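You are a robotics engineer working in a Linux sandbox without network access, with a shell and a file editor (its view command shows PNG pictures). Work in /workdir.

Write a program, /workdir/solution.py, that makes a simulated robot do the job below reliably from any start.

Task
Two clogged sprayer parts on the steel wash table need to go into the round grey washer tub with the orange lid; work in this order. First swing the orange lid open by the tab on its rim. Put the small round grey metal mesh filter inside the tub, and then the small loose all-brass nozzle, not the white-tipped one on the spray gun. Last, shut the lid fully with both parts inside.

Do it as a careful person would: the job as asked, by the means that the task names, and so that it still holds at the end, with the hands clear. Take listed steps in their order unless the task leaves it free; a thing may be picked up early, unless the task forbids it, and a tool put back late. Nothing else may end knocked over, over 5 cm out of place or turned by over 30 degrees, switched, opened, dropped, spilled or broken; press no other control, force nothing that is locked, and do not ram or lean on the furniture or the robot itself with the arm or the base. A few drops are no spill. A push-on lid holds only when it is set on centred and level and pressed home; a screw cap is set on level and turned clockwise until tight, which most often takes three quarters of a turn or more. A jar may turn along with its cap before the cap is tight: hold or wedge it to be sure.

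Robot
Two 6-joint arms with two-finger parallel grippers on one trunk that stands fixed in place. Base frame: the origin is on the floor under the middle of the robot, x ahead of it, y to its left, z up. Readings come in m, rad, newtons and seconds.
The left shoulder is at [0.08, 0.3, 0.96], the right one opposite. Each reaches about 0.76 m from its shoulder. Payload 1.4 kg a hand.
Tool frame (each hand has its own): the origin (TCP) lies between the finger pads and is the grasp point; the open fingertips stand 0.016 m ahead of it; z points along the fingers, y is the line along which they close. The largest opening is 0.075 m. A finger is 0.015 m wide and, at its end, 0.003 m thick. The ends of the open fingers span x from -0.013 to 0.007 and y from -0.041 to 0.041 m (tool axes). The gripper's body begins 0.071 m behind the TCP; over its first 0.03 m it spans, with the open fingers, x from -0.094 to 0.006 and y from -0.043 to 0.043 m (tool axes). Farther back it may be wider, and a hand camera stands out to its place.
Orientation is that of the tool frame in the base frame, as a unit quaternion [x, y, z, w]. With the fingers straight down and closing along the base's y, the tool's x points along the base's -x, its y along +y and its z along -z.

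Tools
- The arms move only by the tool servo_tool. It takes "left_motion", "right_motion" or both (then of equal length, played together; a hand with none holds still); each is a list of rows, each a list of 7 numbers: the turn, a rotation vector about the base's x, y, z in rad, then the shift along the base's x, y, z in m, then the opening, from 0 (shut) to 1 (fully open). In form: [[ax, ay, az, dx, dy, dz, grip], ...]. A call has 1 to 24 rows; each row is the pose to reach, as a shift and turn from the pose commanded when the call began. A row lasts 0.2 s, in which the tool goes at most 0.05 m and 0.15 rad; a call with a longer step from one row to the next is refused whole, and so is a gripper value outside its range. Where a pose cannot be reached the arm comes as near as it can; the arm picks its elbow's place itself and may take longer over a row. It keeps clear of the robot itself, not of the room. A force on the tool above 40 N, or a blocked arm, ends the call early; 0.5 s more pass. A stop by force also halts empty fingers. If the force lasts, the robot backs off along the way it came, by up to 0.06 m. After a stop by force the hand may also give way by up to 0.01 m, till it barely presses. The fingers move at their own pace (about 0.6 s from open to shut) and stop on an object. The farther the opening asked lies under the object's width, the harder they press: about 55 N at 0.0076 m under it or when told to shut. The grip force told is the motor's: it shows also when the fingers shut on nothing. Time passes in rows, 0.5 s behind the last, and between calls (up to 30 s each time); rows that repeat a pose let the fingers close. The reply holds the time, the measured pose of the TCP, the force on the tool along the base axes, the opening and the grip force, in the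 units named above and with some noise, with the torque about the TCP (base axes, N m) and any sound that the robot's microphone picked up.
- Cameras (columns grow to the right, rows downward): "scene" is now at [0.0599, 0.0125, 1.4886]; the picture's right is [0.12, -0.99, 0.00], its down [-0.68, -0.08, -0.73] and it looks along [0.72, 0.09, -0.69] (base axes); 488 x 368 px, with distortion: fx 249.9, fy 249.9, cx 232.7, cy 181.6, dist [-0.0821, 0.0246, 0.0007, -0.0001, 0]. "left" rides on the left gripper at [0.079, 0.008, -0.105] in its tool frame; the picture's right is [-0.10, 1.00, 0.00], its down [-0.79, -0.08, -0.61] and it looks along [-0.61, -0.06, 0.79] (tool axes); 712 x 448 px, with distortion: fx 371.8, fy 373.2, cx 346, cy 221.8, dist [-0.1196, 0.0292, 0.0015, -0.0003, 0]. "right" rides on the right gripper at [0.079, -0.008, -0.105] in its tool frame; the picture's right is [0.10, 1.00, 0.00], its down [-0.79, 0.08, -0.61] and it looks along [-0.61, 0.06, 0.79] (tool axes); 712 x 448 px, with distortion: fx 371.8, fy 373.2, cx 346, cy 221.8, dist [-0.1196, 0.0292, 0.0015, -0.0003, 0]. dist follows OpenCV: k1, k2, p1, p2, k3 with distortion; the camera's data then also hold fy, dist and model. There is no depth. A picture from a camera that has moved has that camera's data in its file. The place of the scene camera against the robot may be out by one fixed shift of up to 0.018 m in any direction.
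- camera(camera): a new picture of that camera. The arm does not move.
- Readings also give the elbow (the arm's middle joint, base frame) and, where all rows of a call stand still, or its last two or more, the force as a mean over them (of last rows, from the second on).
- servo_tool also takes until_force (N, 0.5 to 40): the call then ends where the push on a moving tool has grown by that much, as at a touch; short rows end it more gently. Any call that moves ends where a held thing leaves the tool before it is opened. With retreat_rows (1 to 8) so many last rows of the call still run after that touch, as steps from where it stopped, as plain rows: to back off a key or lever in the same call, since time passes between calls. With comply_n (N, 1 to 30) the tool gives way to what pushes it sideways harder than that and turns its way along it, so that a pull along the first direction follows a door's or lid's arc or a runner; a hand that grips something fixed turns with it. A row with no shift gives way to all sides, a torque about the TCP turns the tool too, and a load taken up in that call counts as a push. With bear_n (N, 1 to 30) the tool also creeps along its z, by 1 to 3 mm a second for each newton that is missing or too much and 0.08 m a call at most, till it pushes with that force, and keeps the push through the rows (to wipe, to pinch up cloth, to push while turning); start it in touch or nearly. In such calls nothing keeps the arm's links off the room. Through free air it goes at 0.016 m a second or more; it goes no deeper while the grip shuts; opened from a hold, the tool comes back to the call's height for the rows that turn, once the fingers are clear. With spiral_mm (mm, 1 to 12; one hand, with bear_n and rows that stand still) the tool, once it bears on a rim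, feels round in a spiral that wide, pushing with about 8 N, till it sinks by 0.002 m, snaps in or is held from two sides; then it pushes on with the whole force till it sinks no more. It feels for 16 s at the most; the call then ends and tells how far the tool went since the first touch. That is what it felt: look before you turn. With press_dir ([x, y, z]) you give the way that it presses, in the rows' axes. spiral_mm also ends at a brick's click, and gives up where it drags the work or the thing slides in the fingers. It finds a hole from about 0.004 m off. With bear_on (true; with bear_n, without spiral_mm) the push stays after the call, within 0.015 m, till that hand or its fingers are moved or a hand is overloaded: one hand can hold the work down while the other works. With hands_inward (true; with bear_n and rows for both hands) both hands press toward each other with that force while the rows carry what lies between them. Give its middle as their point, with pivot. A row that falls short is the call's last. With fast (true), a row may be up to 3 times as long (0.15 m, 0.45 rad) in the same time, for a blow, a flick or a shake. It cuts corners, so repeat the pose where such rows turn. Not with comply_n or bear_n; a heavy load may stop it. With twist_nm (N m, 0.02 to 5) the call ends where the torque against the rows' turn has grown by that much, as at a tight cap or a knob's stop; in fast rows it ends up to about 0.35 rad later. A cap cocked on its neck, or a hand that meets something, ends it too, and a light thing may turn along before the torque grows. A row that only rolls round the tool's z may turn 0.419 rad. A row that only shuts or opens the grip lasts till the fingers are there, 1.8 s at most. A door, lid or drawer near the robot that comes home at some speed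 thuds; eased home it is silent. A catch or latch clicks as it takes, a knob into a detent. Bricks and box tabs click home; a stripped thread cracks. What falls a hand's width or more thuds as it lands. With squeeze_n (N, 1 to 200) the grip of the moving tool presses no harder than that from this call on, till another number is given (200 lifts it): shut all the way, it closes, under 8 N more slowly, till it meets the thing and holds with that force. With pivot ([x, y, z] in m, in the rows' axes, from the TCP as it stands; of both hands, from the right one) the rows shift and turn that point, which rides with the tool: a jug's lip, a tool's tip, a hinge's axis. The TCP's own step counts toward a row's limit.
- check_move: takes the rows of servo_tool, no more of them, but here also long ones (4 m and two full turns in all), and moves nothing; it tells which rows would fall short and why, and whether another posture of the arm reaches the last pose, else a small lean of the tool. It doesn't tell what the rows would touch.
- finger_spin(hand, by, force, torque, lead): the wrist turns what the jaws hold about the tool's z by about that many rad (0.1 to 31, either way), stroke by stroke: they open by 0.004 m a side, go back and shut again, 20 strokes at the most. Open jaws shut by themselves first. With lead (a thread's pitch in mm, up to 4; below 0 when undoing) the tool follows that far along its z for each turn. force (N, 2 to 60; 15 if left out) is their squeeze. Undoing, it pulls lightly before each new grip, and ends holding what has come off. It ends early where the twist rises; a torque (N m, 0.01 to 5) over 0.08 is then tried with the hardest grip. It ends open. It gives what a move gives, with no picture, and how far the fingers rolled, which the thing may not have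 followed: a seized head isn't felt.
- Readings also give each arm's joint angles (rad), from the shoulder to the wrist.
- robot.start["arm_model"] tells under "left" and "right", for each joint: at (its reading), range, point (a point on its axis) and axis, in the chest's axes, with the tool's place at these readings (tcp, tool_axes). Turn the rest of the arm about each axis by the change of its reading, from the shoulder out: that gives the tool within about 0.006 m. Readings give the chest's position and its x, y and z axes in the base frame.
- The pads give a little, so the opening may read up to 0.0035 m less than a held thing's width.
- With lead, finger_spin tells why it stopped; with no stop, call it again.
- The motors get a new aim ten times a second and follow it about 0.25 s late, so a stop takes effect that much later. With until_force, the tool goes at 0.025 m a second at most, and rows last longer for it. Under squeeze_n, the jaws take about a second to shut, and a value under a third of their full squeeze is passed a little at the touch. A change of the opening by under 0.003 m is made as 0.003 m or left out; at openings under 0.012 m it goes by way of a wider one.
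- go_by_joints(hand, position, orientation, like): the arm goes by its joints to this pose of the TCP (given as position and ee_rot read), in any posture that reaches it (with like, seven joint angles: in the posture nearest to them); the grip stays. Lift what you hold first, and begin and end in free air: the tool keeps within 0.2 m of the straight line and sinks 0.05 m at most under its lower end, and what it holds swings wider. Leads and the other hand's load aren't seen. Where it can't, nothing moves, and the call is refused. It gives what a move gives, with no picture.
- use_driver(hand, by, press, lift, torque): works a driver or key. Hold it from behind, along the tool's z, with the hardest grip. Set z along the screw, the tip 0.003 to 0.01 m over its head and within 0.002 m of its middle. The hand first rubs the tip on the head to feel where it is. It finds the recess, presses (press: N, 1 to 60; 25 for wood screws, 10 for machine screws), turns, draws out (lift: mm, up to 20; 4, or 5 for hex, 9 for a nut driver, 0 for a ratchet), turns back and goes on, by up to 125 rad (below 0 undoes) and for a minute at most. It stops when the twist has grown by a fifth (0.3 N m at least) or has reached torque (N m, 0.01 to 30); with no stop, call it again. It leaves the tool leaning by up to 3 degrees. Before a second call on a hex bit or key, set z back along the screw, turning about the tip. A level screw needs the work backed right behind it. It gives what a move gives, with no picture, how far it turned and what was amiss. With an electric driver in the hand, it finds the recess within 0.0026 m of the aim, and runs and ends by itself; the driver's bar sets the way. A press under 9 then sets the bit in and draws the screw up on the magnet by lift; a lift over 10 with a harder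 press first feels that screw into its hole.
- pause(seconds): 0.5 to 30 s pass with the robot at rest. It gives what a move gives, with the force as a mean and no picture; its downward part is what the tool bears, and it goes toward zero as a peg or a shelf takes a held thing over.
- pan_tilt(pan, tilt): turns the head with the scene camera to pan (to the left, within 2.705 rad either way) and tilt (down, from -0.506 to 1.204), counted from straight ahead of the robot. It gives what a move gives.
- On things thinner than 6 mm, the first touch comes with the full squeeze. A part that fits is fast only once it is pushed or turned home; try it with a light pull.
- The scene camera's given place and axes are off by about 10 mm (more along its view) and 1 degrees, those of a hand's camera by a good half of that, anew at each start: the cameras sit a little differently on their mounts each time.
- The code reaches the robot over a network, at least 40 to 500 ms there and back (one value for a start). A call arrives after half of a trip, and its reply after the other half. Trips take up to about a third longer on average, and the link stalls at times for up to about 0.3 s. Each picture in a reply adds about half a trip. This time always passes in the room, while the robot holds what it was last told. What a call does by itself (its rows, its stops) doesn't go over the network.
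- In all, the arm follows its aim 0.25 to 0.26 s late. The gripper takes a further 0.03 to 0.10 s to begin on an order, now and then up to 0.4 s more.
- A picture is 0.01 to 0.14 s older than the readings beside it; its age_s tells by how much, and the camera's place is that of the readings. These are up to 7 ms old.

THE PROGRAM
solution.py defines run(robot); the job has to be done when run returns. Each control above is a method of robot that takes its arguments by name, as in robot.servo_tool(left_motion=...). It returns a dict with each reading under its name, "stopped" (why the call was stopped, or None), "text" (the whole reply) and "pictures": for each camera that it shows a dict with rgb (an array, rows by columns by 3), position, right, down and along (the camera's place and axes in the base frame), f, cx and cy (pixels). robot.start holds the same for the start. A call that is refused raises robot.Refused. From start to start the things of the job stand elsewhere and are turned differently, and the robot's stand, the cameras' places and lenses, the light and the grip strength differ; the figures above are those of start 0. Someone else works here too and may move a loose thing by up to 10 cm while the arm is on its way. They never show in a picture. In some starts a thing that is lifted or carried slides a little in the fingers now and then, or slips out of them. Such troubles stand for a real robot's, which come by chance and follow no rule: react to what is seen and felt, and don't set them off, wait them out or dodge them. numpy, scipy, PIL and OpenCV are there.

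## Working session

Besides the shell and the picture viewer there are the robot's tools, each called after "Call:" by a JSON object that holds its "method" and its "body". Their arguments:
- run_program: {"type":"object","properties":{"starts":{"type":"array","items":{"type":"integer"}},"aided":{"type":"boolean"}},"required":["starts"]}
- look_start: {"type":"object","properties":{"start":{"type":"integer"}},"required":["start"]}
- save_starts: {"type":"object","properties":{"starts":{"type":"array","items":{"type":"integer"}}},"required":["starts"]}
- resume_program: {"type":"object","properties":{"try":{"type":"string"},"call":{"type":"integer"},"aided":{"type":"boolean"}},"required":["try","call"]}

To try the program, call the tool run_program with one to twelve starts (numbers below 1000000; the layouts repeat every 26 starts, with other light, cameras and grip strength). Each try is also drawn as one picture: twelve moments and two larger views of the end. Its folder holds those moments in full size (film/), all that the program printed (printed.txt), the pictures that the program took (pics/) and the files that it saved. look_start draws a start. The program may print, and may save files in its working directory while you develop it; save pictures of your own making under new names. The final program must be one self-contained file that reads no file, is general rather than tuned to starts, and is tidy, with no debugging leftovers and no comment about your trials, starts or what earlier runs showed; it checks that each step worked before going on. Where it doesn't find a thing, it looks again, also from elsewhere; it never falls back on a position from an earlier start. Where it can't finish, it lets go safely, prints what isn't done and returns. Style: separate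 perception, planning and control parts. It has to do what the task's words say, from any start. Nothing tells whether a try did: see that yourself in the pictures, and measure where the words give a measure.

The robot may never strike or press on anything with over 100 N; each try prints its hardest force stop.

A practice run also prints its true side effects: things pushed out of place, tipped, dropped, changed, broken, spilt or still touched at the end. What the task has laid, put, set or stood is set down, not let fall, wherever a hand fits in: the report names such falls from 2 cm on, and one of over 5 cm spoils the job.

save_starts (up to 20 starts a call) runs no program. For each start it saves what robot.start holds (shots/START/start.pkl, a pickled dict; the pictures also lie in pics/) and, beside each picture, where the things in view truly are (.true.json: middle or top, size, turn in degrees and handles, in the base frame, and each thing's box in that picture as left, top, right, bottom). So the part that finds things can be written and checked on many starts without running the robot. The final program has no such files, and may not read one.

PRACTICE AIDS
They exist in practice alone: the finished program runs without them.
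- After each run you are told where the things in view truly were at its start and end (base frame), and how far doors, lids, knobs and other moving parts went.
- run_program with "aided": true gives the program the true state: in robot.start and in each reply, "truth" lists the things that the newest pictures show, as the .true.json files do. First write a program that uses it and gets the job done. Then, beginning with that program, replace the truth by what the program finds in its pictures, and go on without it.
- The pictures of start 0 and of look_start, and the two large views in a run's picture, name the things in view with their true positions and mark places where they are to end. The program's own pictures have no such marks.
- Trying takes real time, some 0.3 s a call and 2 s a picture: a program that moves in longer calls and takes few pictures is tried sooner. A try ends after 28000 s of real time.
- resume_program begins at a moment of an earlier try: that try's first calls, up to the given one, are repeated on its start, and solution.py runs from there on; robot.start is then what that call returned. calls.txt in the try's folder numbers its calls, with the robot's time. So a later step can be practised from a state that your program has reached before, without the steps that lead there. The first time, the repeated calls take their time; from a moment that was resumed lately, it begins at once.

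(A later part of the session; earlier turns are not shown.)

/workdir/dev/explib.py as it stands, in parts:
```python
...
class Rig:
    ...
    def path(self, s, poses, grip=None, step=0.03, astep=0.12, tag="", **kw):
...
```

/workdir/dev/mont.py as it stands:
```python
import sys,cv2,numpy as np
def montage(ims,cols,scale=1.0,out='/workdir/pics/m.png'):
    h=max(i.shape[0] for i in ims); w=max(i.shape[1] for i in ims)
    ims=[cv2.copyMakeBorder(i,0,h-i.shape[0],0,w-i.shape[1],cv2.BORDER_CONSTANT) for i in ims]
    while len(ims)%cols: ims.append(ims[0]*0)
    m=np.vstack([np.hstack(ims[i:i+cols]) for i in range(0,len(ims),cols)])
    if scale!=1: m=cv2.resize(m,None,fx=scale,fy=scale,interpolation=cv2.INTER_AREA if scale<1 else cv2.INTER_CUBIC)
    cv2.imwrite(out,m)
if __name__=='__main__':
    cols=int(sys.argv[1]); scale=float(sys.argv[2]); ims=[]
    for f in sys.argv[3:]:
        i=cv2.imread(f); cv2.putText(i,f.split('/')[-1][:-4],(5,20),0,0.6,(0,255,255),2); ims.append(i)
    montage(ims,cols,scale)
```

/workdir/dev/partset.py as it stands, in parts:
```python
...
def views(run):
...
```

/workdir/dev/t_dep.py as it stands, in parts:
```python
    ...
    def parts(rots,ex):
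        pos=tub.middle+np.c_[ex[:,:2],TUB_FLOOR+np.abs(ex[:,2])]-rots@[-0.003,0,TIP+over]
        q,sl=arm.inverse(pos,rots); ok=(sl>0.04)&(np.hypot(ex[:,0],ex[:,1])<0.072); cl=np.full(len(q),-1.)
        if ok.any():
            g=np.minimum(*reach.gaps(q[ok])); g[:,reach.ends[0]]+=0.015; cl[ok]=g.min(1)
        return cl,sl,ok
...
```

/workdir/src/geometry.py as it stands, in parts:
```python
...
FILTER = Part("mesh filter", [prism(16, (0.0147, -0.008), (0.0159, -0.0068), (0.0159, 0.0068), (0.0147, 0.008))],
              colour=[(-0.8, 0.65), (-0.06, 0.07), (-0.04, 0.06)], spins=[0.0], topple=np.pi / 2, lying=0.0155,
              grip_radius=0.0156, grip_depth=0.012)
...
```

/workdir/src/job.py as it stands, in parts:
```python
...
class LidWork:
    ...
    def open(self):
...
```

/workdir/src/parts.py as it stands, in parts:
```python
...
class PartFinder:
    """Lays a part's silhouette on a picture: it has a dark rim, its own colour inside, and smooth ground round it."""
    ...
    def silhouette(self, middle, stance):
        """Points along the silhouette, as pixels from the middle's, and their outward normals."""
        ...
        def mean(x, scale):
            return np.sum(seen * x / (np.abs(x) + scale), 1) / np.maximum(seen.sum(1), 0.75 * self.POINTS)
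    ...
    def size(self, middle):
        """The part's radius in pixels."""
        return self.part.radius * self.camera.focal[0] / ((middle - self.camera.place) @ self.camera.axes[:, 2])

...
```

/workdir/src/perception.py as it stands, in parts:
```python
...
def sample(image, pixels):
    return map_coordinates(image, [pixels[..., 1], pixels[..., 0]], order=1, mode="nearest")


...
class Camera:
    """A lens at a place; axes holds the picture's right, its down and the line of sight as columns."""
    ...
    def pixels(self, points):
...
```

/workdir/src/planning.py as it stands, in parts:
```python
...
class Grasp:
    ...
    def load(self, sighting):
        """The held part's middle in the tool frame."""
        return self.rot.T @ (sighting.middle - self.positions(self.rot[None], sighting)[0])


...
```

```bash
cd /workdir; cat src/control.py; cat dev/wrap.py; cat dev/build.sh; cat dev/partset.py dev/t_parts.py dev/t_show.py dev/shots.py dev/edit.py
```

```text
# ---------------------------------------------------------------------------
# Control: leading the arms through planned postures
# ---------------------------------------------------------------------------

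class Rig:
    """Sends paths to the servo and keeps track of where each hand was told to be.

    Postures are true ones: the belief turns them into motor readings, and a trim makes up for sag."""

    WEIGHTS = np.array([1.0, 1.0, 1.0, 0.06, 0.06, 0.06])

    def __init__(self, robot, arms, belief):
        self.robot, self.arms, self.belief = robot, arms, belief
        self.reading = robot.start
        self.aims = {side: self.read_pose(side) for side in SIDES}
        self.grips = {side: 1.0 for side in SIDES}
        self.trims = {side: np.zeros(6) for side in SIDES}
        self.clicks = 0

    def read_pose(self, side):
        return (np.array(self.reading[side + "_position"], float),
                Rotation.from_quat(self.reading[side + "_ee_rot"]).as_matrix())

    def joints(self, side):
        return self.belief.true_joints(side, np.array(self.reading[side + "_joint angles"], float)[Arm.JOINTS])

    def pose(self, side):
        return self.arms[side].forward(self.joints(side))

    def width(self, side):
        return float(self.reading[side + "_width"])

    def aim_for(self, side, q):
        return self.arms[side].forward(self.belief.read_joints(side, q) + self.trims[side])

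    def send(self, side, poses, **options):
        """Plays tool poses as rows; tells whether they ran to their end."""
        for first in range(0, len(poses), 24):
            batch = poses[first:first + 24]
            pos, rot = self.aims[side]
            rows = [[*rotvec_of(r @ rot.T).tolist(), *(p - pos).tolist(), self.grips[side]] for p, r in batch]
            self.reading = self.robot.servo_tool(**{side + "_motion": rows}, **options)
            self.clicks += sum(line.startswith("heard") and "click" in line for line in self.reading["text"].split("\n"))
            if self.reading["stopped"]:
                self.aims = {s: self.read_pose(s) for s in SIDES}
                return False
            self.aims[side] = batch[-1]
        return True

    def rows(self, side, path, step, start=None):
        """Poses at most step metres apart, from the present aim through the postures of path."""
        arm, start = self.arms[side], start or self.aims[side]
        motors = [self.belief.read_joints(side, q) + self.trims[side] for q in path]
        pos, rot = arm.forward(densify([arm.inverse(*start)[0], *motors], 0.004))
        pos[0], rot[0] = start
        turns = np.linalg.norm(rotvec_of(rot[1:] @ rot[:-1].transpose(0, 2, 1)), axis=1)
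        gone = np.r_[0, np.cumsum(np.maximum(np.linalg.norm(np.diff(pos, axis=0), axis=1), turns * 0.32))]
        marks = np.searchsorted(gone, np.linspace(0, gone[-1], int(gone[-1] / step) + 2)[1:]).clip(1, len(pos) - 1)
        marks[-1] = len(pos) - 1
        return [(pos[k], rot[k]) for k in marks]

    def follow(self, side, path, step=0.04, **options):
        return self.send(side, self.rows(side, path, step), **options)

    def error(self, side, q):
        """The shift and the turn that take the hand to a posture, the turn counted at a finger's length."""
        (pos, rot), (goal, goal_rot) = self.pose(side), self.arms[side].forward(q)
        return np.r_[goal - pos, rotvec_of(goal_rot @ rot.T)] * self.WEIGHTS

    def miss(self, side, q):
        return float(np.linalg.norm(self.error(side, q)))

    def learn(self, side, q, gain=0.8, effort=1.0):
        """Trims the aim by what the hand falls short of a posture; effort bounds how hard that can press.

        The step is damped, as a stretched arm can't make up for an error along its length."""
        speed = self.arms[side].jacobian(self.joints(side)) * self.WEIGHTS[:, None]
        limit, trim = effort * np.array([0.04, 0.06, 0.07, 0.13, 0.12, 0.09]), self.trims[side]
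        step = lsq_linear(np.vstack([speed, 0.015 * np.eye(6)]), np.r_[gain * self.error(side, q), np.zeros(6)],
                          (-limit - trim, limit - trim), method="bvls").x
        self.trims[side] = trim + step

    def settle(self, side, q, tolerance=0.002, tries=3):
        """Goes to a near posture and trims the aim until the readings agree with it."""
        self.follow(side, [q], 0.015)
        for _ in range(tries):
            if self.miss(side, q) <= tolerance:
                break
            self.learn(side, q)
            self.follow(side, [q], 0.015)
        return self.miss(side, q)

    def set_grip(self, side, width, squeeze=30):
        self.grips[side] = float(np.clip(width / JAW, 0, 1))
        self.send(side, [self.aims[side]], squeeze_n=squeeze)

    def picture(self, camera):
        return self.robot.camera(camera=camera)["pictures"][camera]


import pickle, time, traceback
LOG = []
TRUE = {}
class Proxy:
    def __init__(self, robot):
        self._r = robot; self.start = robot.start; self.Refused = robot.Refused; self.n = 0; self._take(robot.start); LOG.append(dict(name="start", reply=robot.start))
    def _take(self, r):
        t = r.get("truth"); t = t["things"] if isinstance(t, dict) else t
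        for x in t or []:
            o = TRUE.get(x["name"])
            if o and x["name"] in ("foam cannon mesh filter", "clogged brass nozzle", "pad washer") and np.linalg.norm(np.subtract(o["centre"], x["centre"])) > 0.015 and x["centre"][2] < 0.86:
                say("MOVED", x["name"], o["centre"], "->", x["centre"], "tilt", x.get("tilt"), "from tub %.3f" % np.linalg.norm(x["centre"][:2] - true_tub()[:2]))
        TRUE.update({x["name"]: x for x in t or []}); TRUE["fresh"] = [x["name"] for x in t or []]
    def __getattr__(self, name):
        def call(**kw):
            r = getattr(self._r, name)(**kw); self.n += 1; self._take(r)
            LOG.append(dict(n=self.n, name=name, kw=kw, reply=r))
            extra = [l[:150] for l in r["text"].split("\n") if l.startswith(("heard", "stopped")) or "short" in l] + ([r["stopped"]] if r.get("stopped") else [])
            if extra: say("   !", extra)
            return r
        return call
def say(*a):
    LOG.append(dict(name="say", text=" ".join(str(x) for x in a)))
def true_tub():
    l = TRUE.get("pad washer lid")
    if not l: return np.zeros(4)
    a = np.array(l["axis"]); u = unit(np.cross(UP, a)); P = np.array(l["pivot"])
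    return np.r_[(P + HINGE * u)[:2], math.atan2(u[1], u[0]), math.radians(l["now"])]
_observe = Belief.observe_lid
def observe(self, name, picture, blockers):
    before = (self.mean.copy(), self.spread.copy(), dict(self.mounts)); self.quality = ()
    ok = _observe(self, name, picture, blockers); t = true_tub(); d = self.mean[:4] - t
    LOG.append(dict(name="lid", cam=name, picture=picture, blockers=blockers, before=before, after=self.mean.copy(), ok=ok, true=t))
    say("   lid", name, ok, np.round(self.quality).astype(int), "angle %.1f+-%.1f" % (math.degrees(self.angle), math.degrees(self.spread[3, 3] ** .5)),
        "true" if "pad washer lid" in TRUE["fresh"] else "old", np.round(t * [1, 1, 57.3, 57.3], 3), "err", np.round([d[0] * 1000, d[1] * 1000, wrap(d[2]) * 57.3], 1))
    return ok
Belief.observe_lid = observe
NAME = {FILTER: "foam cannon mesh filter", NOZZLE: "clogged brass nozzle"}
def spy(owner, name, text):
    old = owner[name] if isinstance(owner, dict) else getattr(owner, name)
    def new(*a, **k):
        t = time.process_time(); r = old(*a, **k); line = text(r, *a, **k)
        if line: say(name, line, "(%.0fs)" % (time.process_time() - t))
        return r
    if isinstance(owner, dict): owner[name] = new
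    else: setattr(owner, name, new)
mm = lambda v: np.round(np.array(v) * 1000, 1)
def _look(r, self, camera, cells, stances=None):
    t = TRUE.get(NAME[self.part]); F = self.finder
    LOG.append(dict(name="part", cam=camera, picture=F.camera.picture, place=F.camera.place, axes=F.camera.axes, part=self.part.name, cells=cells,
                    blockers=self.worker.blockers(camera), belief=self.belief.mean.copy(), true=t, found=[(s.middle, s.stance, s.score) for s in r]))
    rank = [(k, round(s.score, 2)) for k, s in enumerate(r) if t and np.linalg.norm(s.middle - t["centre"]) < 0.03]
    return "%s %s " % (self.part.name[0], camera) + " | ".join("%.2f%s %s" % (s.score, "" if Part.upright(s.stance) else "L", s.middle.round(3)) for s in r[:1]) + (
        " next %.2f" % r[1].score if len(r) > 1 else "") + (" err %s tilt %s" % (mm(r[0].middle - t["centre"]), t["tilt"]) if rank and rank[0][0] == 0 else " MISS %s %s" % (rank, t and t["centre"]))
spy(Seeker, "look", _look)
G = globals()
spy(G, "plan_turn", lambda r, *a: r and "%s up %s %.0f>%.0f" % (r[0].arm.side, r[0].rot[2].round(2), r[1][0].heading * 57.3, r[1][-1].heading * 57.3))
spy(G, "plan_stroke", lambda P, *a: P and "%s%d cost %.1f %.0f>%.0f" % (P[0].touch.arm.side, P[0].touch.finger, P[-1].cost, P[0].angle * 57.3, P[-1].angle * 57.3))
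spy(G, "plan_transfer", lambda g, *a: g and "%s cost %.1f up %s y %s clutter %d" % (g.arm.side, g.cost, g.rot[2].round(2), g.rot[:, 1].round(2), len(a[5])))
def _dep(d, *a):
    if d and "plan_transfer" not in "".join(traceback.format_stack()): return "cost %.1f fall %.0f up %s way %s" % (d.cost, d.fall * 1000, d.rot[2].round(2), d.way.round(2))
spy(G, "plan_deposit", _dep)
spy(LidWork, "flick", lambda r, self, pose, h: "%s cost %.1f height %.3f" % (pose.touch.arm.side, pose.cost, h))
spy(Rig, "set_grip", lambda r, self, side, width, **k: width < 0.05 and "%s %.3f -> %.4f tip z %.4f" % (side, width, self.width(side), (self.pose(side)[0] + self.pose(side)[1] @ NIB)[2]))
spy(Rig, "settle", lambda r, *a, **k: r > 0.004 and "miss %.1f" % (r * 1000))
spy(Rig, "learn", lambda r, self, side, q, gain=0.8, effort=1.0: effort > 1 and self.miss(side, q) > 0.012 and "miss %.1f trim %s" % (self.miss(side, q) * 1000, self.trims[side].round(3)))
spy(Worker, "see_furniture", lambda r, self, p: "foamer %s edge %.3f" % (self.foamer.round(3), self.edge) + (" err %s" % mm(self.foamer - np.array(TRUE["forty degree nozzle"]["centre"][:2]) - [0.23, 0.185]) if "forty degree nozzle" in TRUE else ""))
def _setback(self, *a): Exception.__init__(self, *a); say("SETBACK", *a); print("setback:", *a)
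Setback.__init__ = _setback
main = run
def run(robot):
    np.set_printoptions(suppress=True, linewidth=200)
    try:
        main(Proxy(robot))
    except Exception:
        print(traceback.format_exc()[-700:])
    finally:
        pickle.dump(LOG, open("log.pkl", "wb"))
        n = 0; lines = []
        for e in LOG:
            n = e.get("n", n)
            if e["name"] == "say": lines.append("%3d %s" % (n, e["text"]))
        open("notes.txt", "w").write("\n".join(lines) + "\n")
_pick = PartWork.pick
def pick(self, grasp, sighting):
    _pick(self, grasp, sighting); side = self.grasp.arm.side; cam = self.worker.snapshot(side); pos, rot = self.rig.pose(side); t = TRUE.get(NAME[self.part])
    LOG.append(dict(name="held", picture=cam.picture, place=cam.place, axes=cam.axes, pos=pos, rot=rot, load=self.worker.loads[side], part=self.part.name, true=t, side=side, up=self.grasp.rot[2]))
    say("held", "err", t and mm(pos + rot @ self.worker.loads[side][:3] - t["centre"]), "tilt", t and t["tilt"])
PartWork.pick = pick
spy(Reach, "route", lambda p, self, a, b: (p is None or len(p) > 2) and "%s legs %s clear %.0f" % (self.arm.side, p and len(p) - 1, p and 1000 * np.percentile(self.clearance(densify(p)), 20) or 0))
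#!/bin/bash
cd /workdir; cat src/geometry.py src/perception.py src/parts.py src/planning.py src/control.py src/job.py "$@" > solution.py; python3 -c "import solution"
"""every hand picture of the logs with its believed camera and the true parts"""
import sys,glob,os; sys.path.insert(0,'/workdir/dev')
from base import *
NAMES={'m':'foam cannon mesh filter','b':'clogged brass nozzle'}
def views(run):
    f=f'/workdir/runs/{run}/views.pkl'
    if os.path.exists(f): return pickle.load(open(f,'rb'))
    L=pickle.load(open(f'/workdir/runs/{run}/log.pkl','rb')); st=L[0]['reply']; arms={k:Arm(st,k) for k in SIDES}
    out=[];n=0;last=None;T={};mounts=None;edge=None;held=None
    for e in L:
        if 'n' in e:
            n=e['n']; last=e['reply']
        if 'reply' in e:
            t=e['reply'].get('truth'); t=t['things'] if isinstance(t,dict) else t; fresh={x['name']:x for x in t or []}; T.update(fresh)
        if e['name']=='say' and e['text'].startswith('see_furniture'): edge=float(e['text'].split('edge ')[1].split()[0])
        if e['name'] in('lid','part') and edge:
            B=Belief(arms); B.mean=e['after'] if e['name']=='lid' else e['belief']
            if e['name']=='lid': B.mounts=e['before'][2]; c=B.camera(e['cam'],e['picture'])[0]; place,axes=c.place,c.axes
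            else: place,axes=e['place'],e['axes']
            if e['cam']=='scene' and e['name']=='lid': continue
            out.append(dict(run=run,n=n,cam=e['cam'],kind=e['name'],part=e.get('part','-')[0],cells=len(e.get('cells',[])),picture=e['picture'],place=place,axes=axes,blockers=e['blockers'],tub=B.mean[:4].copy(),edge=edge,
                true={k:T.get(v) for k,v in NAMES.items()},fresh={k:v in fresh for k,v in NAMES.items()}))
    pickle.dump(out,open(f,'wb')); return out
RUNS=[os.path.basename(r) for r in sorted(glob.glob('/workdir/runs/0*')) if int(os.path.basename(r)[:3])>=15 and os.path.exists(r+'/log.pkl')]
PARTS={'m':FILTER,'b':NOZZLE}
import sys; sys.path.insert(0,'/workdir/dev')
from partset import *
from multiprocessing import Pool
def work(run):
    out=[]
    for i,v in enumerate(views(run)):
        if v['kind']=='lid' and i%3: continue
        cam=Camera(v['picture'],v['place'],v['axes']); tub=Tub(*v['tub'][:3]); ang=v['tub'][3]; cells=Odds(tub,v['edge']).cells
        for k,part in PARTS.items():
            if v['cam']=='scene' and k!=v['part']: continue
            t=v['true'][k]; F=PartFinder(cam,part,v['blockers']); t0=time.process_time()
            S=[s for s in F.search(cells,part.stances[:1],lambda p,e:tub.hides(p,e,ang),8 if v['cam']=='scene' else 3) if s.middle[0]>v['edge']]
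            c=np.array(t['centre']) if t else np.array([9,9,9.]); px=cam.pixels(c)
            near=lambda s:np.linalg.norm(s.middle-c)<0.035 or (t and np.linalg.norm(cam.pixels(s.middle)-px)<2.5*abs(F.size(c)))
            hit=next((s for s in S if near(s)),None); false=next((s for s in S if not near(s)),None)
            vis=bool(t and v['fresh'][k] and c[2]<0.835 and t['tilt']<10 and F.shows(c[None])[0] and not tub.screens(c,cam.place[None],ang)[0] and not tub.hides(c[None],cam.place,ang)[0] and np.linalg.norm(c-cam.place)<(0.45 if v['cam']!='scene' else 9))
            out.append(dict(run=run,n=v['n'],cam=v['cam'],kind=v['kind'],k=k,vis=vis,hit=hit and hit.score,err=hit and hit.middle-c,hitat=hit and (hit.middle,hit.stance),false=false and false.score,falseat=false and (false.middle,false.stance),true=c,
               tub=np.linalg.norm((c-tub.middle)[:2])<0.1,rank=hit and S.index(hit),t=time.process_time()-t0,dist=np.linalg.norm(c-cam.place)))
    return out
if __name__=='__main__':
    with Pool(2) as p: R=sum(p.map(work,RUNS[int(sys.argv[1]) if len(sys.argv)>1 else 0:],1),[])
    pickle.dump(R,open('/tmp/parts.pkl','wb'))
    for k in 'mb':
        for name,sel in (('table',lambda r:r['cam']!='scene' and not r['tub']),('tub',lambda r:r['cam']!='scene' and r['tub']),('scene',lambda r:r['cam']=='scene')):
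            A=[r for r in R if r['k']==k and sel(r) and r['vis']]
            if A: print(k,name,len(A),'true',np.percentile([r['hit'] or 0 for r in A],[0,2,5,10,25,50]).round(2),'first',sum(r['rank']==0 for r in A),'dz',np.round([f([r['err'][2] for r in A if r['hit'] and r['hit']>0.4 and (r['dist']<0.2 or name!='table')] or [0])*1000 for f in(np.mean,np.std)],1))
        A=[r['false'] or 0 for r in R if r['k']==k and r['cam']!='scene']; print(k,'false',len(A),np.percentile(A,[50,90,95,98,99,100]).round(2),'t %.2f'%np.mean([r['t'] for r in R if r['k']==k]))
"""t_show 'condition' hit|false : crops of results of t_parts"""
import sys; sys.path.insert(0,'/workdir/dev')
from partset import *
from mont import montage
R=pickle.load(open('/tmp/parts.pkl','rb')); want=eval('lambda r:'+sys.argv[1]); R=[r for r in R if want(r)]; print(len(R)); ims=[]; cache={}
for r in R[:32]:
    if r['run'] not in cache: cache={r['run']:views(r['run'])}
    v=next(v for v in cache[r['run']] if v['n']==r['n']); cam=Camera(v['picture'],v['place'],v['axes']); F=PartFinder(cam,PARTS[r['k']],v['blockers'])
    at=r[sys.argv[2]+'at'] or (r['true'],np.eye(3)); px=cam.pixels(at[0]); rim,_=F.silhouette(*at); h=80 if r['cam']!='scene' else 20
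    px=np.clip(px,0,cam.size); im=np.pad(v['picture']['rgb'][...,::-1],((h,h),(h,h),(0,0)))[int(px[1]):int(px[1])+2*h,int(px[0]):int(px[0])+2*h].copy(); z=96/h; im=cv2.resize(im,None,fx=z,fy=z)
    for p in rim: cv2.circle(im,tuple(int(x) for x in (p+px%1+h+0.5)*z),1,(0,255,0),-1)
    cv2.putText(im,f"{r['run'][1:3]}/{r['run'].split('start')[1]} {r['n']} {r[sys.argv[2]] or 0:.2f}",(3,16),0,0.55,(0,255,255),2); ims.append(im)
montage(ims,8,1)
"""shots run:n:n ... -> montage of the pictures taken at those calls"""
import sys,pickle,cv2; sys.path.insert(0,'/workdir/dev')
from mont import montage
ims=[]; args=sys.argv[1:]; cols,scale=3,0.7
if args[0][0]=='-': cols,scale=args.pop(0)[1:].split(','); cols=int(cols); scale=float(scale)
for a in args:
    run,*idx=a.split(':'); L=pickle.load(open(f'/workdir/runs/{run}/log.pkl','rb'))
    for n in idx:
        e=next(e for e in L if e.get('n')==int(n))
        for k,p in e['reply']['pictures'].items():
            im=p['rgb'][...,::-1].copy(); cv2.putText(im,f'{run[:3]}/{run.split("start")[1]} {n} {k}',(5,20),0,0.6,(0,255,255),2); ims.append(im)
montage(ims,cols,scale)
import re
def sub(path, old, new, count=1):
    s=open(path).read()
    assert s.count(old)>=1, (path, old[:60])
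    assert count!=1 or s.count(old)==1, ('many', path, old[:60])
    open(path,'w').write(s.replace(old,new))
def between(path, a, b, new):
    s=open(path).read(); i=s.index(a); j=s.index(b,i); open(path,'w').write(s[:i]+new+s[j:])
```

```bash
cd /workdir; cat src/perception.py
```

```text
# ---------------------------------------------------------------------------
# Perception: cameras, the lid, the parts, and the errors of the arms' readings
# ---------------------------------------------------------------------------

FINGER_OUTLINE = np.array([     # a finger's silhouette near its tip: x, y from the pad, z
    [-0.0255, 0.0, -0.0107], [-0.0194, 0.0, -0.0007], [-0.0051, 0.0, 0.0162], [0.0042, 0.0007, 0.0184],
    [0.0052, 0.0032, 0.0185], [0.0052, 0.0061, 0.0023], [0.0052, 0.0074, -0.0055], [0.0052, 0.0109, -0.0167]])


def sample(image, pixels):
    return map_coordinates(image, [pixels[..., 1], pixels[..., 0]], order=1, mode="nearest")


def box_grid(half_sizes, counts):
    axes = [np.linspace(-half, half, count) for half, count in zip(half_sizes, counts)]
    return np.stack(np.meshgrid(*axes), -1).reshape(-1, len(axes))


class Camera:
    """A lens at a place; axes holds the picture's right, its down and the line of sight as columns."""

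    def __init__(self, picture, place=None, axes=None):
        self.picture = picture
        self.place = np.array(picture["position"], float) if place is None else place
        given = np.stack([picture["right"], picture["down"], picture["along"]], 1)
        self.axes = Rotation.from_matrix(given).as_matrix() if axes is None else axes
        self.focal = np.array([picture["f"], picture.get("fy", picture["f"])], float)
        self.centre = np.array([picture["cx"], picture["cy"]], float)
        self.distortion = np.array(picture.get("dist", np.zeros(5)), float)
        self.size = np.array(picture["rgb"].shape[1::-1])

    def pixels(self, points):
        local = (points - self.place) @ self.axes
        depth = np.maximum(local[..., 2], 0.01)
        x, y = np.clip(local[..., 0] / depth, -1.6, 1.6), np.clip(local[..., 1] / depth, -1.6, 1.6)
        k1, k2, p1, p2, k3 = self.distortion
        r = x * x + y * y
        bulge = 1 + r * (k1 + r * (k2 + r * k3))
        bent = [x * bulge + 2 * p1 * x * y + p2 * (r + 2 * x * x), y * bulge + 2 * p2 * x * y + p1 * (r + 2 * y * y)]
        return np.stack(bent, -1) * self.focal + self.centre

    def rays(self, pixels):
        bent = (np.reshape(pixels, (-1, 1, 2)) - self.centre) / self.focal
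        flat = cv2.undistortPoints(bent, np.eye(3), self.distortion).reshape(-1, 2)
        return unit(np.c_[flat, np.ones(len(flat))] @ self.axes.T)

    def on_plane(self, pixels, height):
        rays = self.rays(pixels)
        return self.place + rays * ((height - self.place[2]) / np.minimum(rays[:, 2], -1e-3))[:, None]

    def shows(self, pixels, border=2):
        return np.all((pixels >= border) & (pixels <= self.size - 1 - border), -1)


def lens_shift(cameras, width):
    """How far a hand's camera sits from its given place, told by the fingers in its pictures.

    The cameras are given in the tool frame, and so is the shift."""
    ends = list(zip(FINGER_OUTLINE, FINGER_OUTLINE[1:], (8, 8, 8, 3, 8, 8, 6)))
    points = np.vstack([np.linspace(a, b, n + 2)[1:-1] for a, b, n in ends]) + [0, width / 2, 0]
    ahead = points + 1e-4 * np.vstack([np.tile(unit(b - a), (n, 1)) for a, b, n in ends])
    slopes = []
    for camera in cameras:
        light = cv2.GaussianBlur(np.log(camera.picture["rgb"].astype(np.float32).mean(2) + 15), (0, 0), 1.0)
        slopes.append([cv2.Sobel(light, cv2.CV_32F, 1, 0) / 8, cv2.Sobel(light, cv2.CV_32F, 0, 1) / 8])
    lens = cameras[0]

    def best_of(shifts):
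        score = 0
        for mirror in (1, -1):
            flip = [1, mirror, 1]
            along = mirror * unit(lens.pixels(ahead * flip) - lens.pixels(points * flip))
            at = lens.pixels(points * flip - shifts[:, None]).astype(np.float32)
            for pair in slopes:
                gx, gy = (cv2.remap(slope, at, None, cv2.INTER_LINEAR) for slope in pair)
                rise = gx * along[:, 1] - gy * along[:, 0]
                rise = np.where(rise > 0, rise, -0.5 * rise)
                score = score + (rise / (rise + 0.06)).mean(1)
        return shifts[np.argmax(score)]

    rough = best_of(box_grid([0.017, 0.015, 0.028], [29, 25, 23]) @ lens.axes.T)
    return best_of(rough + box_grid([0.0015, 0.0015, 0.003], [11, 11, 11]) @ lens.axes.T)


def orange_mask(rgb):
    """The lid's pixels, cut off at half the strength of its colour."""
    r, g, b = np.moveaxis(cv2.GaussianBlur(rgb.astype(np.float32), (0, 0), 0.6), -1, 0)
    strength = np.minimum(g - b, 0.8 * (r - g))
    core = ((strength > 0.16 * r) & (r - b > 0.55 * r) & (strength > 12)).astype(np.uint8)
    core = cv2.morphologyEx(core, cv2.MORPH_OPEN, np.ones((2, 2), np.uint8))
    near = np.ones((5, 5), np.uint8)
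    typical = cv2.blur(strength * core, (7, 7)) / np.maximum(cv2.blur(core.astype(np.float32), (7, 7)), 1e-3)
    return (cv2.dilate(core, near) > 0) & (strength > 0.5 * typical)


def with_shade_and_glare(rgb, mask):
    """Widens a mask of the lid by the dull and the pale orange patches that adjoin it."""
    r, g, b = np.moveaxis(cv2.GaussianBlur(rgb.astype(np.float32), (0, 0), 1.0), -1, 0)
    warm = (r - b > 0.3 * r + 3) & (r - g > 0.17 * r) & (g - b > 0.04 * r)
    patches = binary_opening(warm & ~binary_dilation(mask, iterations=2), np.ones((3, 3)))
    return binary_propagation(mask, mask=mask | (warm & binary_dilation(patches, np.ones((5, 5)))))


def signed_distance(mask):
    """Pixels to the outer edge of the mask's patches, above zero outside them."""
    mask = mask.astype(np.uint8)
    cv2.drawContours(mask, cv2.findContours(mask, cv2.RETR_EXTERNAL, cv2.CHAIN_APPROX_NONE)[0], -1, 1, -1)
    outside = cv2.distanceTransform(1 - mask, cv2.DIST_L2, 5)
    inside = cv2.distanceTransform(mask, cv2.DIST_L2, 5)
    return cv2.GaussianBlur(np.where(mask > 0, 0.5 - inside, outside - 0.5).astype(float), (0, 0), 0.7)


RIM = 90     # so many of the outline's points lie on the round rim, the others on the tab


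def lid_outline():
    """Points round the lid in its own plane, and their outward normals."""
    start = math.asin(TAB_HALF / LID_RADIUS)
    round_ = np.linspace(start + 0.05, 2 * np.pi - start - 0.05, RIM)
    rim = np.c_[np.cos(round_), np.sin(round_)]
    side = np.linspace(HINGE + LID_RADIUS + 0.002, TAB_END - 0.003, 8)
    end = np.linspace(0.003 - TAB_HALF, TAB_HALF - 0.003, 12)
    points = np.vstack([rim * LID_RADIUS + [HINGE, 0], np.c_[side, 0 * side + TAB_HALF],
                        np.c_[side, 0 * side - TAB_HALF], np.c_[0 * end + TAB_END, end]])
    return points, np.vstack([rim, np.tile([0, 1], (8, 1)), np.tile([0, -1], (8, 1)), np.tile([1, 0], (12, 1))])


OUTLINE, OUTLINE_NORMALS = lid_outline()


def lid_silhouette(tub, angle, eye):
    """The points of the lid's rim that bound it as seen from eye."""
    local = tub.to_lid(eye, angle)
    facing = np.einsum("ij,ij->i", local[:2] - OUTLINE, OUTLINE_NORMALS) > 0
    above = local[2] > (LID_UNDER + LID_TOP) / 2
    return tub.from_lid(np.c_[OUTLINE, np.where(facing == above, LID_UNDER, LID_TOP)], angle)


def hidden(points, eye, balls):
    """Which points lie behind one of the balls (x, y, z, radius)."""
    far = np.linalg.norm(points - eye, axis=1)
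    rel = balls[:, :3] - eye
    along = ((points - eye) / far[:, None]) @ rel.T
    beside = (rel ** 2).sum(1) - along ** 2
    return np.any((beside < balls[:, 3] ** 2) & (along > 0) & (along < far[:, None]), 1)


class LidFit:
    """Lays the lid's outline on its edge in one picture.

    The unknowns are the tub's x, y and heading, the lid's angle, the camera's shift and turn,
    and by how many pixels the mask is too wide. From near by, shade and glare give the lid a second edge."""

    def __init__(self, camera, blockers, near):
        self.camera, self.blockers, self.near = camera, blockers, near
        self.mask = orange_mask(camera.picture["rgb"])
        self.fields = []

    def moved(self, guess):
        return Camera(self.camera.picture, self.camera.place + guess[4:7], turn(guess[7:10]) @ self.camera.axes)

    def focus(self, guess, margin):
        """Keeps the orange patches that lie near the expected lid; tells whether there are any."""
        pixels = self.moved(guess).pixels(lid_silhouette(Tub(*guess[:3]), guess[3], self.camera.place))
        region = cv2.fillConvexPoly(np.zeros(self.mask.shape, np.uint8), cv2.convexHull(pixels.astype(np.int32)), 1)
        region = cv2.distanceTransform(1 - region, cv2.DIST_L2, 3) <= margin
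        count, labels, stats, _ = cv2.connectedComponentsWithStats(self.mask.astype(np.uint8))
        inside = np.bincount(labels[region], minlength=count) * (np.arange(count) > 0)
        if inside.max() < 40:
            return False
        kept = np.isin(labels, np.nonzero(inside >= max(10, 0.03 * inside.max()))[0])
        self.fields = [signed_distance(kept)]
        if self.near:
            self.fields.append(signed_distance(with_shade_and_glare(self.camera.picture["rgb"], kept)))
        return True

    def visible(self, guess):
        tub, camera = Tub(*guess[:3]), self.moved(guess)
        points = lid_silhouette(tub, guess[3], camera.place)
        covered = tub.hides(points, camera.place, guess[3], plate=False)
        pixels = camera.pixels(points)
        for face in (slice(RIM), slice(RIM, None)):
            hull = cv2.convexHull(pixels[face].astype(np.float32))
            covered |= [cv2.pointPolygonTest(hull, pixel, True) > 1.5 for pixel in pixels.tolist()]
        return camera.shows(pixels, 4) & ~covered & ~hidden(points, self.camera.place, self.blockers)

    def misses(self, guess, seen):
        points = lid_silhouette(Tub(*guess[:3]), guess[3], self.camera.place)[seen]
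        misses = np.array([sample(field, self.moved(guess).pixels(points)) for field in self.fields]) + guess[10]
        return np.take_along_axis(misses, np.abs(misses).argmin(0)[None], 0)[0]

    def badness(self, guess, tolerance):
        """The mean of a bounded miss over the outline; what can't be seen counts as half wrong."""
        seen = self.visible(guess)
        miss = (self.misses(guess, seen) / tolerance) ** 2
        return (np.sum(miss / (1 + miss)) + 0.5 * np.sum(~seen)) / len(seen)

    def solve(self, guess, mean, spread, tolerances):
        """The likeliest unknowns, their covariance, and the misses of the outline's visible points."""
        root = np.linalg.cholesky(spread)
        white = np.linalg.solve(root, guess - mean)
        for tolerance in tolerances:
            seen = self.visible(mean + root @ white)

            def errors(w):
                miss = self.misses(mean + root @ w, seen) / tolerance
                return np.r_[0.7 * np.sign(miss) * np.sqrt(np.log1p(miss ** 2)), w]
            result = least_squares(errors, white, max_nfev=12, ftol=1e-3)
            white = result.x
        guess = mean + root @ white
        return guess, root @ np.linalg.inv(result.jac.T @ result.jac) @ root.T, self.misses(guess, seen)


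class Belief:
    """A Gaussian estimate of the tub, the lid's angle, the scene camera's error and the arms' errors.

    An arm's error is an offset and a slope for each joint, and a small turn of its camera."""

    SCENE = slice(4, 10)
    HANDS = {"left": slice(10, 25), "right": slice(25, 40)}

    def __init__(self, arms):
        self.arms = arms
        hand = np.r_[0.012, 0.03, 0.03, 0.03, 0.03, 0.045, np.full(6, 0.013), np.full(3, 0.01)]
        self.mean = np.zeros(40)
        self.spread = np.diag(np.r_[0.1, 0.1, 2.0, 0.002, np.full(3, 0.015), np.full(3, 0.018), hand, hand] ** 2)
        self.mounts = {}

    @property
    def tub(self):
        return Tub(*self.mean[:3])

    @property
    def angle(self):
        return float(self.mean[3])

    def doubt(self, place=0.0, heading=0.0, angle=0.0):
        """Allows for the tub or its lid having moved by about so much."""
        self.spread[:4, :4] += np.diag(np.square([place, place, heading, angle]))

    def expect_angle(self, angle, doubt):
        self.spread[3, :] = self.spread[:, 3] = 0
        self.mean[3], self.spread[3, 3] = angle, doubt ** 2

    def joint_error(self, side, q):
        error = self.mean[self.HANDS[side]]
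        return error[:6] + error[6:12] * (q - self.arms[side].at)

    def true_joints(self, side, read):
        return read + self.joint_error(side, read)

    def read_joints(self, side, true):
        return true - self.joint_error(side, true - self.joint_error(side, true))

    def camera(self, name, picture):
        """The camera as it truly stood, how the state moves it (shift, turn), and the covariance of the rest."""
        given = Camera(picture)
        moves = np.zeros((6, len(self.mean)))
        if name == "scene":
            moves[:, self.SCENE] = np.eye(6)
            error = self.mean[self.SCENE]
            return Camera(picture, given.place + error[:3], turn(error[3:]) @ given.axes), moves, 1e-7 * np.eye(6)
        arm, (lens, axes, shift) = self.arms[name], self.mounts[name]
        rot = given.axes @ axes.T
        read = arm.inverse(given.place - rot @ lens, rot)[0]
        pos, rot = arm.forward(self.true_joints(name, read))
        tilt = turn(self.mean[self.HANDS[name]][12:])
        tips = np.array([0.0, 0.0, TIP])
        offset = rot @ (tips + tilt @ (lens + shift - tips))
        speed = arm.jacobian(read)
        speed[:3] += np.cross(speed[3:].T, offset).T
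        about_tips = np.vstack([np.cross(rot.T, offset - rot @ tips).T, rot])
        moves[:, self.HANDS[name]] = np.hstack([speed, speed * (read - arm.at), about_tips])
        return Camera(picture, pos + offset, rot @ tilt @ axes), moves, 0.0025 ** 2 * speed @ speed.T + 1e-7 * np.eye(6)

    def observe_lid(self, name, picture, blockers):
        """Takes in one picture; tells whether the lid is where it was expected, or None if too little of it shows."""
        camera, moves, noise = self.camera(name, picture)
        link = np.vstack([np.eye(4, len(self.mean)), moves, np.zeros(len(self.mean))])
        spread = link @ self.spread @ link.T
        spread[4:10, 4:10] += noise
        spread[10, 10] = 0.4 ** 2
        mean = np.r_[self.mean[:4], np.zeros(7)]
        fit = LidFit(camera, blockers, name != "scene")
        blur = self._pixel_doubt(fit, mean, spread)
        if fit.visible(mean).sum() < 20 and blur < 30:
            return None
        if not fit.focus(mean, 2 * blur):
            return False
        tolerances = [t for t in (30, 10, 4) if t < 1.5 * blur] + [2, 1]
        results = [fit.solve(guess, mean, spread, tolerances) for guess in self._guesses(fit, mean, spread, blur)]
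        close = 2.5 if fit.near else 1.5
        guess, narrowed, misses = max(results, key=lambda result: np.sum(np.abs(result[2]) < close))
        surprise = (guess - mean) @ np.linalg.solve(spread, guess - mean)
        fitting = np.sum(np.abs(misses) < close)
        self.quality = (fitting, len(misses), surprise, blur)
        if fitting < 0.6 * len(misses) or surprise > 60:
            return False
        if fitting < 20:
            return None
        gain = self.spread @ link.T @ np.linalg.inv(spread)
        self.mean += gain @ (guess - mean)
        self.spread -= gain @ (spread - narrowed) @ gain.T
        return True

    @staticmethod
    def _pixel_doubt(fit, mean, spread):
        """By how many pixels the lid's outline may lie off in the picture."""
        def drawn(guess):
            return fit.moved(guess).pixels(Tub(*guess[:3]).from_lid(np.c_[OUTLINE, 0 * OUTLINE[:, 0]], guess[3]))
        shifts = [(drawn(mean + 0.01 * column) - drawn(mean)) * 100 for column in np.linalg.cholesky(spread).T]
        doubts, shown = np.sqrt(np.sum(np.square(shifts), (0, 2))), fit.camera.shows(drawn(mean))
        return 3 + float(np.median(doubts[shown] if shown.any() else doubts))

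    @staticmethod
    def _guesses(fit, mean, spread, blur):
        """Where to begin the fit: as expected, and at the best lid angle and heading where these are unsure."""
        guesses = [mean]
        if spread[3, 3] > 0.1 ** 2:
            scan = [np.r_[mean[:3], angle, mean[4:]] for angle in np.arange(0, 1.67, 0.06)]
            guesses.append(min(scan, key=lambda guess: fit.badness(guess, 0.012 * fit.camera.focal[0])))
        if spread[2, 2] > 0.04 ** 2:
            placed = fit.solve(guesses[-1], mean, spread, [t for t in (30, 10) if t < blur] + [4, 2])[0]
            swing = min(3 * math.sqrt(spread[2, 2]), math.pi)
            scan = [placed + offset * np.eye(11)[2] for offset in np.arange(-swing, swing, 0.04)]
            guesses.append(min(scan, key=lambda guess: fit.badness(guess, 1.5)))
        return guesses

    def find_tub(self, picture, blockers):
        """Looks for the lid anywhere on the table in a scene picture."""
        camera = self.camera("scene", picture)[0]
        count, labels, stats, middles = cv2.connectedComponentsWithStats(orange_mask(picture["rgb"]).astype(np.uint8))
        tub = self.tub
        offset = tub.from_lid([HINGE, 0, LID_TOP], self.angle) - tub.middle
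        places = camera.on_plane(middles, offset[2]) - offset
        on_table = (places[:, 0] > 0.25) & (places[:, 0] < 0.9) & (np.abs(places[:, 1]) < 0.5)
        areas = stats[:, cv2.CC_STAT_AREA] * on_table * (np.arange(count) > 0)
        if areas.max() < 100:
            return False
        self.mean[:2] = places[np.argmax(areas), :2]
        self.doubt(place=0.05, heading=0.3)
        return self.observe_lid("scene", picture, blockers)
```

```bash
cd /workdir; ls -la /tmp/parts.pkl; python3 dev/t_show.py "r['k']=='m' and r['cam']!='scene' and (r['false'] or 0)>0.45" false
```

```text
-rw-r--r-- 1 agent agent 241554 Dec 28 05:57 /tmp/parts.pkl
13
```

View /workdir/pics/m.png

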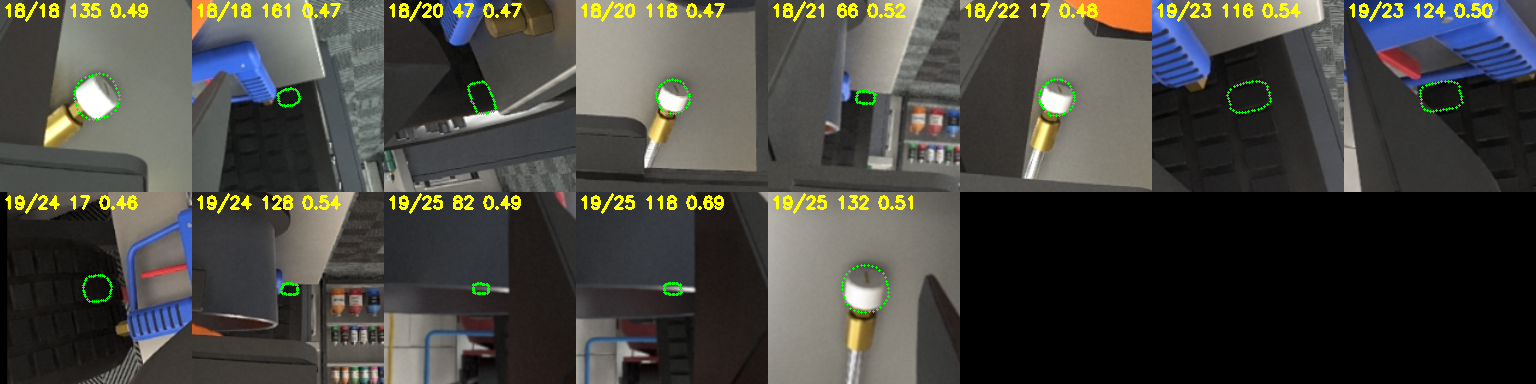

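```bash
cd /workdir; diff /tmp/src_018/parts.py src/parts.py; grep -n -A6 "^FILTER" /tmp/src_018/geometry.py; cat > dev/t_bright.py <<'EOF'
import sys; sys.path.insert(0,'/workdir/dev')
from partset import *
R=pickle.load(open('/tmp/parts.pkl','rb')); cache={}; T=[];Fa=[]
for r in R:
    if r['k']!='m' or r['cam']=='scene': continue
    if r['run'] not in cache: cache={r['run']:views(r['run'])}
    v=next(v for v in cache[r['run']] if v['n']==r['n']); cam=Camera(v['picture'],v['place'],v['axes'])
    rgb=v['picture']['rgb'].astype(np.float32)+12; rr,g,b=np.moveaxis(np.log(rgb),-1,0); light=(rr+g+b)/3; tints=np.dstack([(rr+g)/2-b,rr-g])
    sel=(np.abs(tints).max(2)<0.22)&(light>4.2)&(rr<5.55); typ=np.percentile(light[sel],[50,80]) if sel.any() else [0,0]
    F=PartFinder(cam,FILTER,v['blockers']); L=cv2.GaussianBlur(light,(0,0),1)
    for key,out in(('hit',T),('false',Fa)):
        if r[key] and r[key]>(0.3 if key=='hit' else 0.4) and (key=='false' or r['vis']):
            m,s=r[key+'at']; rim,n=F.silhouette(m,s); c=cam.pixels(m); reach=max(1.3,0.08*F.size(m))
            core=sample(L,c+0.4*rim).mean(); gr=sample(L,c+rim+2.2*reach*n).mean()
            out.append((r['run'],r['n'],r[key],core,gr,typ[0],typ[1],F.size(m),r['tub'] if key=='hit' else m[2]>0.815))
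for tub in (False,True):
    A=np.array([t[2:] for t in T if t[-1]==tub],float); print('tub',tub,len(A))
    for name,x in(('core',A[:,1]),('core-gr',A[:,1]-A[:,2]),('core-t50',A[:,1]-A[:,3]),('core-t80',A[:,1]-A[:,4])): print(name,np.percentile(x,[0,2,10,50,90,98,100]).round(2))
for f in Fa: print(f[0],f[1],'%.2f core %.2f -gr %.2f -t50 %.2f -t80 %.2f size %.0f'%(f[2],f[3],f[3]-f[4],f[3]-f[5],f[3]-f[6],f[7]),f[8])
EOF
python3 dev/t_bright.py
```

```text
28c28,30
<         self.layers = np.dstack([(r + g + b) / 3, (r + g) / 2 - b, r - g, covered])
---
>         light, tints = (r + g + b) / 3, np.dstack([(r + g) / 2 - b, r - g])
>         greys = tints[(np.abs(tints).max(2) < 0.22) & (light > 4.2) & (r < 5.55)]
>         self.layers = np.dstack([light, tints - (np.median(greys, 0) if len(greys) else 0), covered]).astype(np.float32)
96,97c98
<         for reach, span, stretch in ((0.15, 0.2, 0.08), (0.08, 0.06, 0.025)):
<             rim, normals = self.silhouette(middle, stance)
---
>         for reach, span, stretch, twist in ((0.15, 0.2, 0.08, 1.0), (0.08, 0.06, 0.025, 0.3)):
99,103c100,109
<             scales = 1 + np.linspace(-stretch, stretch, 9 if size > 10 else 1) * (size > 10)
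<             table = np.array([self.scores(centres, rim * scale - 0.6 * normals, normals, max(1.3, reach * size), floor)
<                               for scale in scales])
<             k, j = np.unravel_index(np.argmax(table), table.shape)
<             middle = eye + self.camera.rays(centres[j])[0] * np.linalg.norm(middle - eye) / scales[k]
---
> 
>             def fit(stance, scale):
>                 rim, normals = self.silhouette(middle, stance)
>                 return self.scores(centres, rim * scale - 0.6 * normals, normals, max(1.3, reach * size), floor)
>             scale = 1.0
>             if size > 10:
>                 stance = max(self.part.variants(stance, twist), key=lambda variant: fit(variant, 1.0).max())
>                 scale = max(1 + np.linspace(-stretch, stretch, 9), key=lambda scale: fit(stance, scale).max())
>             table = fit(stance, scale)
>             middle = eye + self.camera.rays(centres[np.argmax(table)])[0] * np.linalg.norm(middle - eye) / scale
312:FILTER = Part("mesh filter", [prism((0.0144, -0.008), (0.0156, -0.0068), (0.0156, 0.0068), (0.0144, 0.008))],
313-              colour=[(-0.35, 0.35), (-0.1, 0.2), (-0.12, 0.14)], grip_radius=0.0156, grip_depth=0.012)
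314-NOZZLE = Part("brass nozzle", [prism((0.0122, -0.017), (0.0122, -0.005)), prism((0.008, -0.005), (0.008, 0.016), (0.007, 0.017))],
315-              colour=[(-1.0, 0.3), (0.36, 0.62), (0.03, 0.3)], grip_radius=0.008, grip_depth=0.016)
tub False 87
core [4.38 4.42 4.49 4.82 5.07 5.13 5.16]
core-gr [-0.47 -0.23 -0.12  0.1   0.44  0.54  0.56]
core-t50 [-0.64 -0.51 -0.34  0.04  0.28  0.35  0.4 ]
core-t80 [-1.01 -0.95 -0.81 -0.24 -0.    0.08  0.13]
tub True 29
core [3.93 3.95 4.05 4.6  4.78 4.93 4.95]
core-gr [0.11 0.31 0.55 0.68 0.78 0.82 0.83]
core-t50 [-0.85 -0.85 -0.82 -0.26  0.02  0.07  0.11]
core-t80 [-1.16 -1.14 -1.09 -0.57 -0.36 -0.2  -0.17]
018_start18 15 0.42 core 3.58 -gr -0.27 -t50 -1.15 -t80 -1.51 size 8 False
018_start18 69 0.40 core 5.58 -gr 0.61 -t50 0.83 -t80 0.56 size 19 False
018_start18 135 0.49 core 5.47 -gr 0.65 -t50 0.57 -t80 0.18 size 18 False
018_start18 161 0.47 core 3.63 -gr -0.22 -t50 -1.12 -t80 -1.55 size 9 False
018_start20 17 0.41 core 4.60 -gr 0.62 -t50 -0.33 -t80 -0.56 size 11 False
018_start20 47 0.47 core 3.56 -gr -0.65 -t50 -1.37 -t80 -1.78 size 13 False
018_start20 118 0.47 core 5.29 -gr 0.59 -t50 0.45 -t80 0.04 size 13 False
018_start21 8 0.45 core 5.29 -gr 0.46 -t50 0.40 -t80 0.04 size 11 False
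018_start21 17 0.45 core 5.36 -gr 0.46 -t50 0.42 -t80 0.13 size 15 False
018_start21 66 0.52 core 3.76 -gr -0.56 -t50 -0.93 -t80 -1.25 size 8 False
018_start21 94 0.42 core 3.47 -gr -0.53 -t50 -1.34 -t80 -1.66 size 15 False
018_start22 17 0.48 core 5.38 -gr 0.58 -t50 0.63 -t80 0.27 size 14 False
018_start22 76 0.43 core 4.02 -gr -0.24 -t50 -1.04 -t80 -1.26 size 15 False
018_start7 114 0.44 core 3.79 -gr -0.03 -t50 -0.85 -t80 -1.18 size 9 False
018_start7 154 0.42 core 4.93 -gr 0.43 -t50 0.09 -t80 -0.17 size 14 False
019_start19 92 0.43 core 5.29 -gr 0.66 -t50 0.48 -t80 0.13 size 23 False
019_start23 116 0.54 core 3.63 -gr 0.02 -t50 -1.15 -t80 -1.47 size 16 False
019_start23 124 0.50 core 3.46 -gr -0.43 -t50 -1.29 -t80 -1.59 size 17 False
019_start24 17 0.46 core 3.30 -gr 0.09 -t50 -1.63 -t80 -1.87 size 11 False
019_start24 128 0.54 core 3.55 -gr -0.71 -t50 -1.08 -t80 -1.46 size 7 False
019_start25 82 0.49 core 4.40 -gr 0.27 -t50 -0.43 -t80 -0.90 size 6 False
019_start25 87 0.40 core 5.41 -gr 0.66 -t50 0.61 -t80 0.33 size 20 False
019_start25 118 0.69 core 4.72 -gr 0.51 -t50 -0.07 -t80 -0.56 size 7 False
019_start25 132 0.51 core 5.16 -gr 0.49 -t50 0.40 -t80 -0.05 size 19 False
019_start25 136 0.41 core 4.39 -gr 0.12 -t50 -0.56 -t80 -0.96 size 12 False
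019_start25 155 0.41 core 4.01 -gr -0.09 -t50 -0.73 -t80 -1.24 size 11 False
019_start30 125 0.42 core 3.57 -gr -0.31 -t50 -1.18 -t80 -1.48 size 24 False
```

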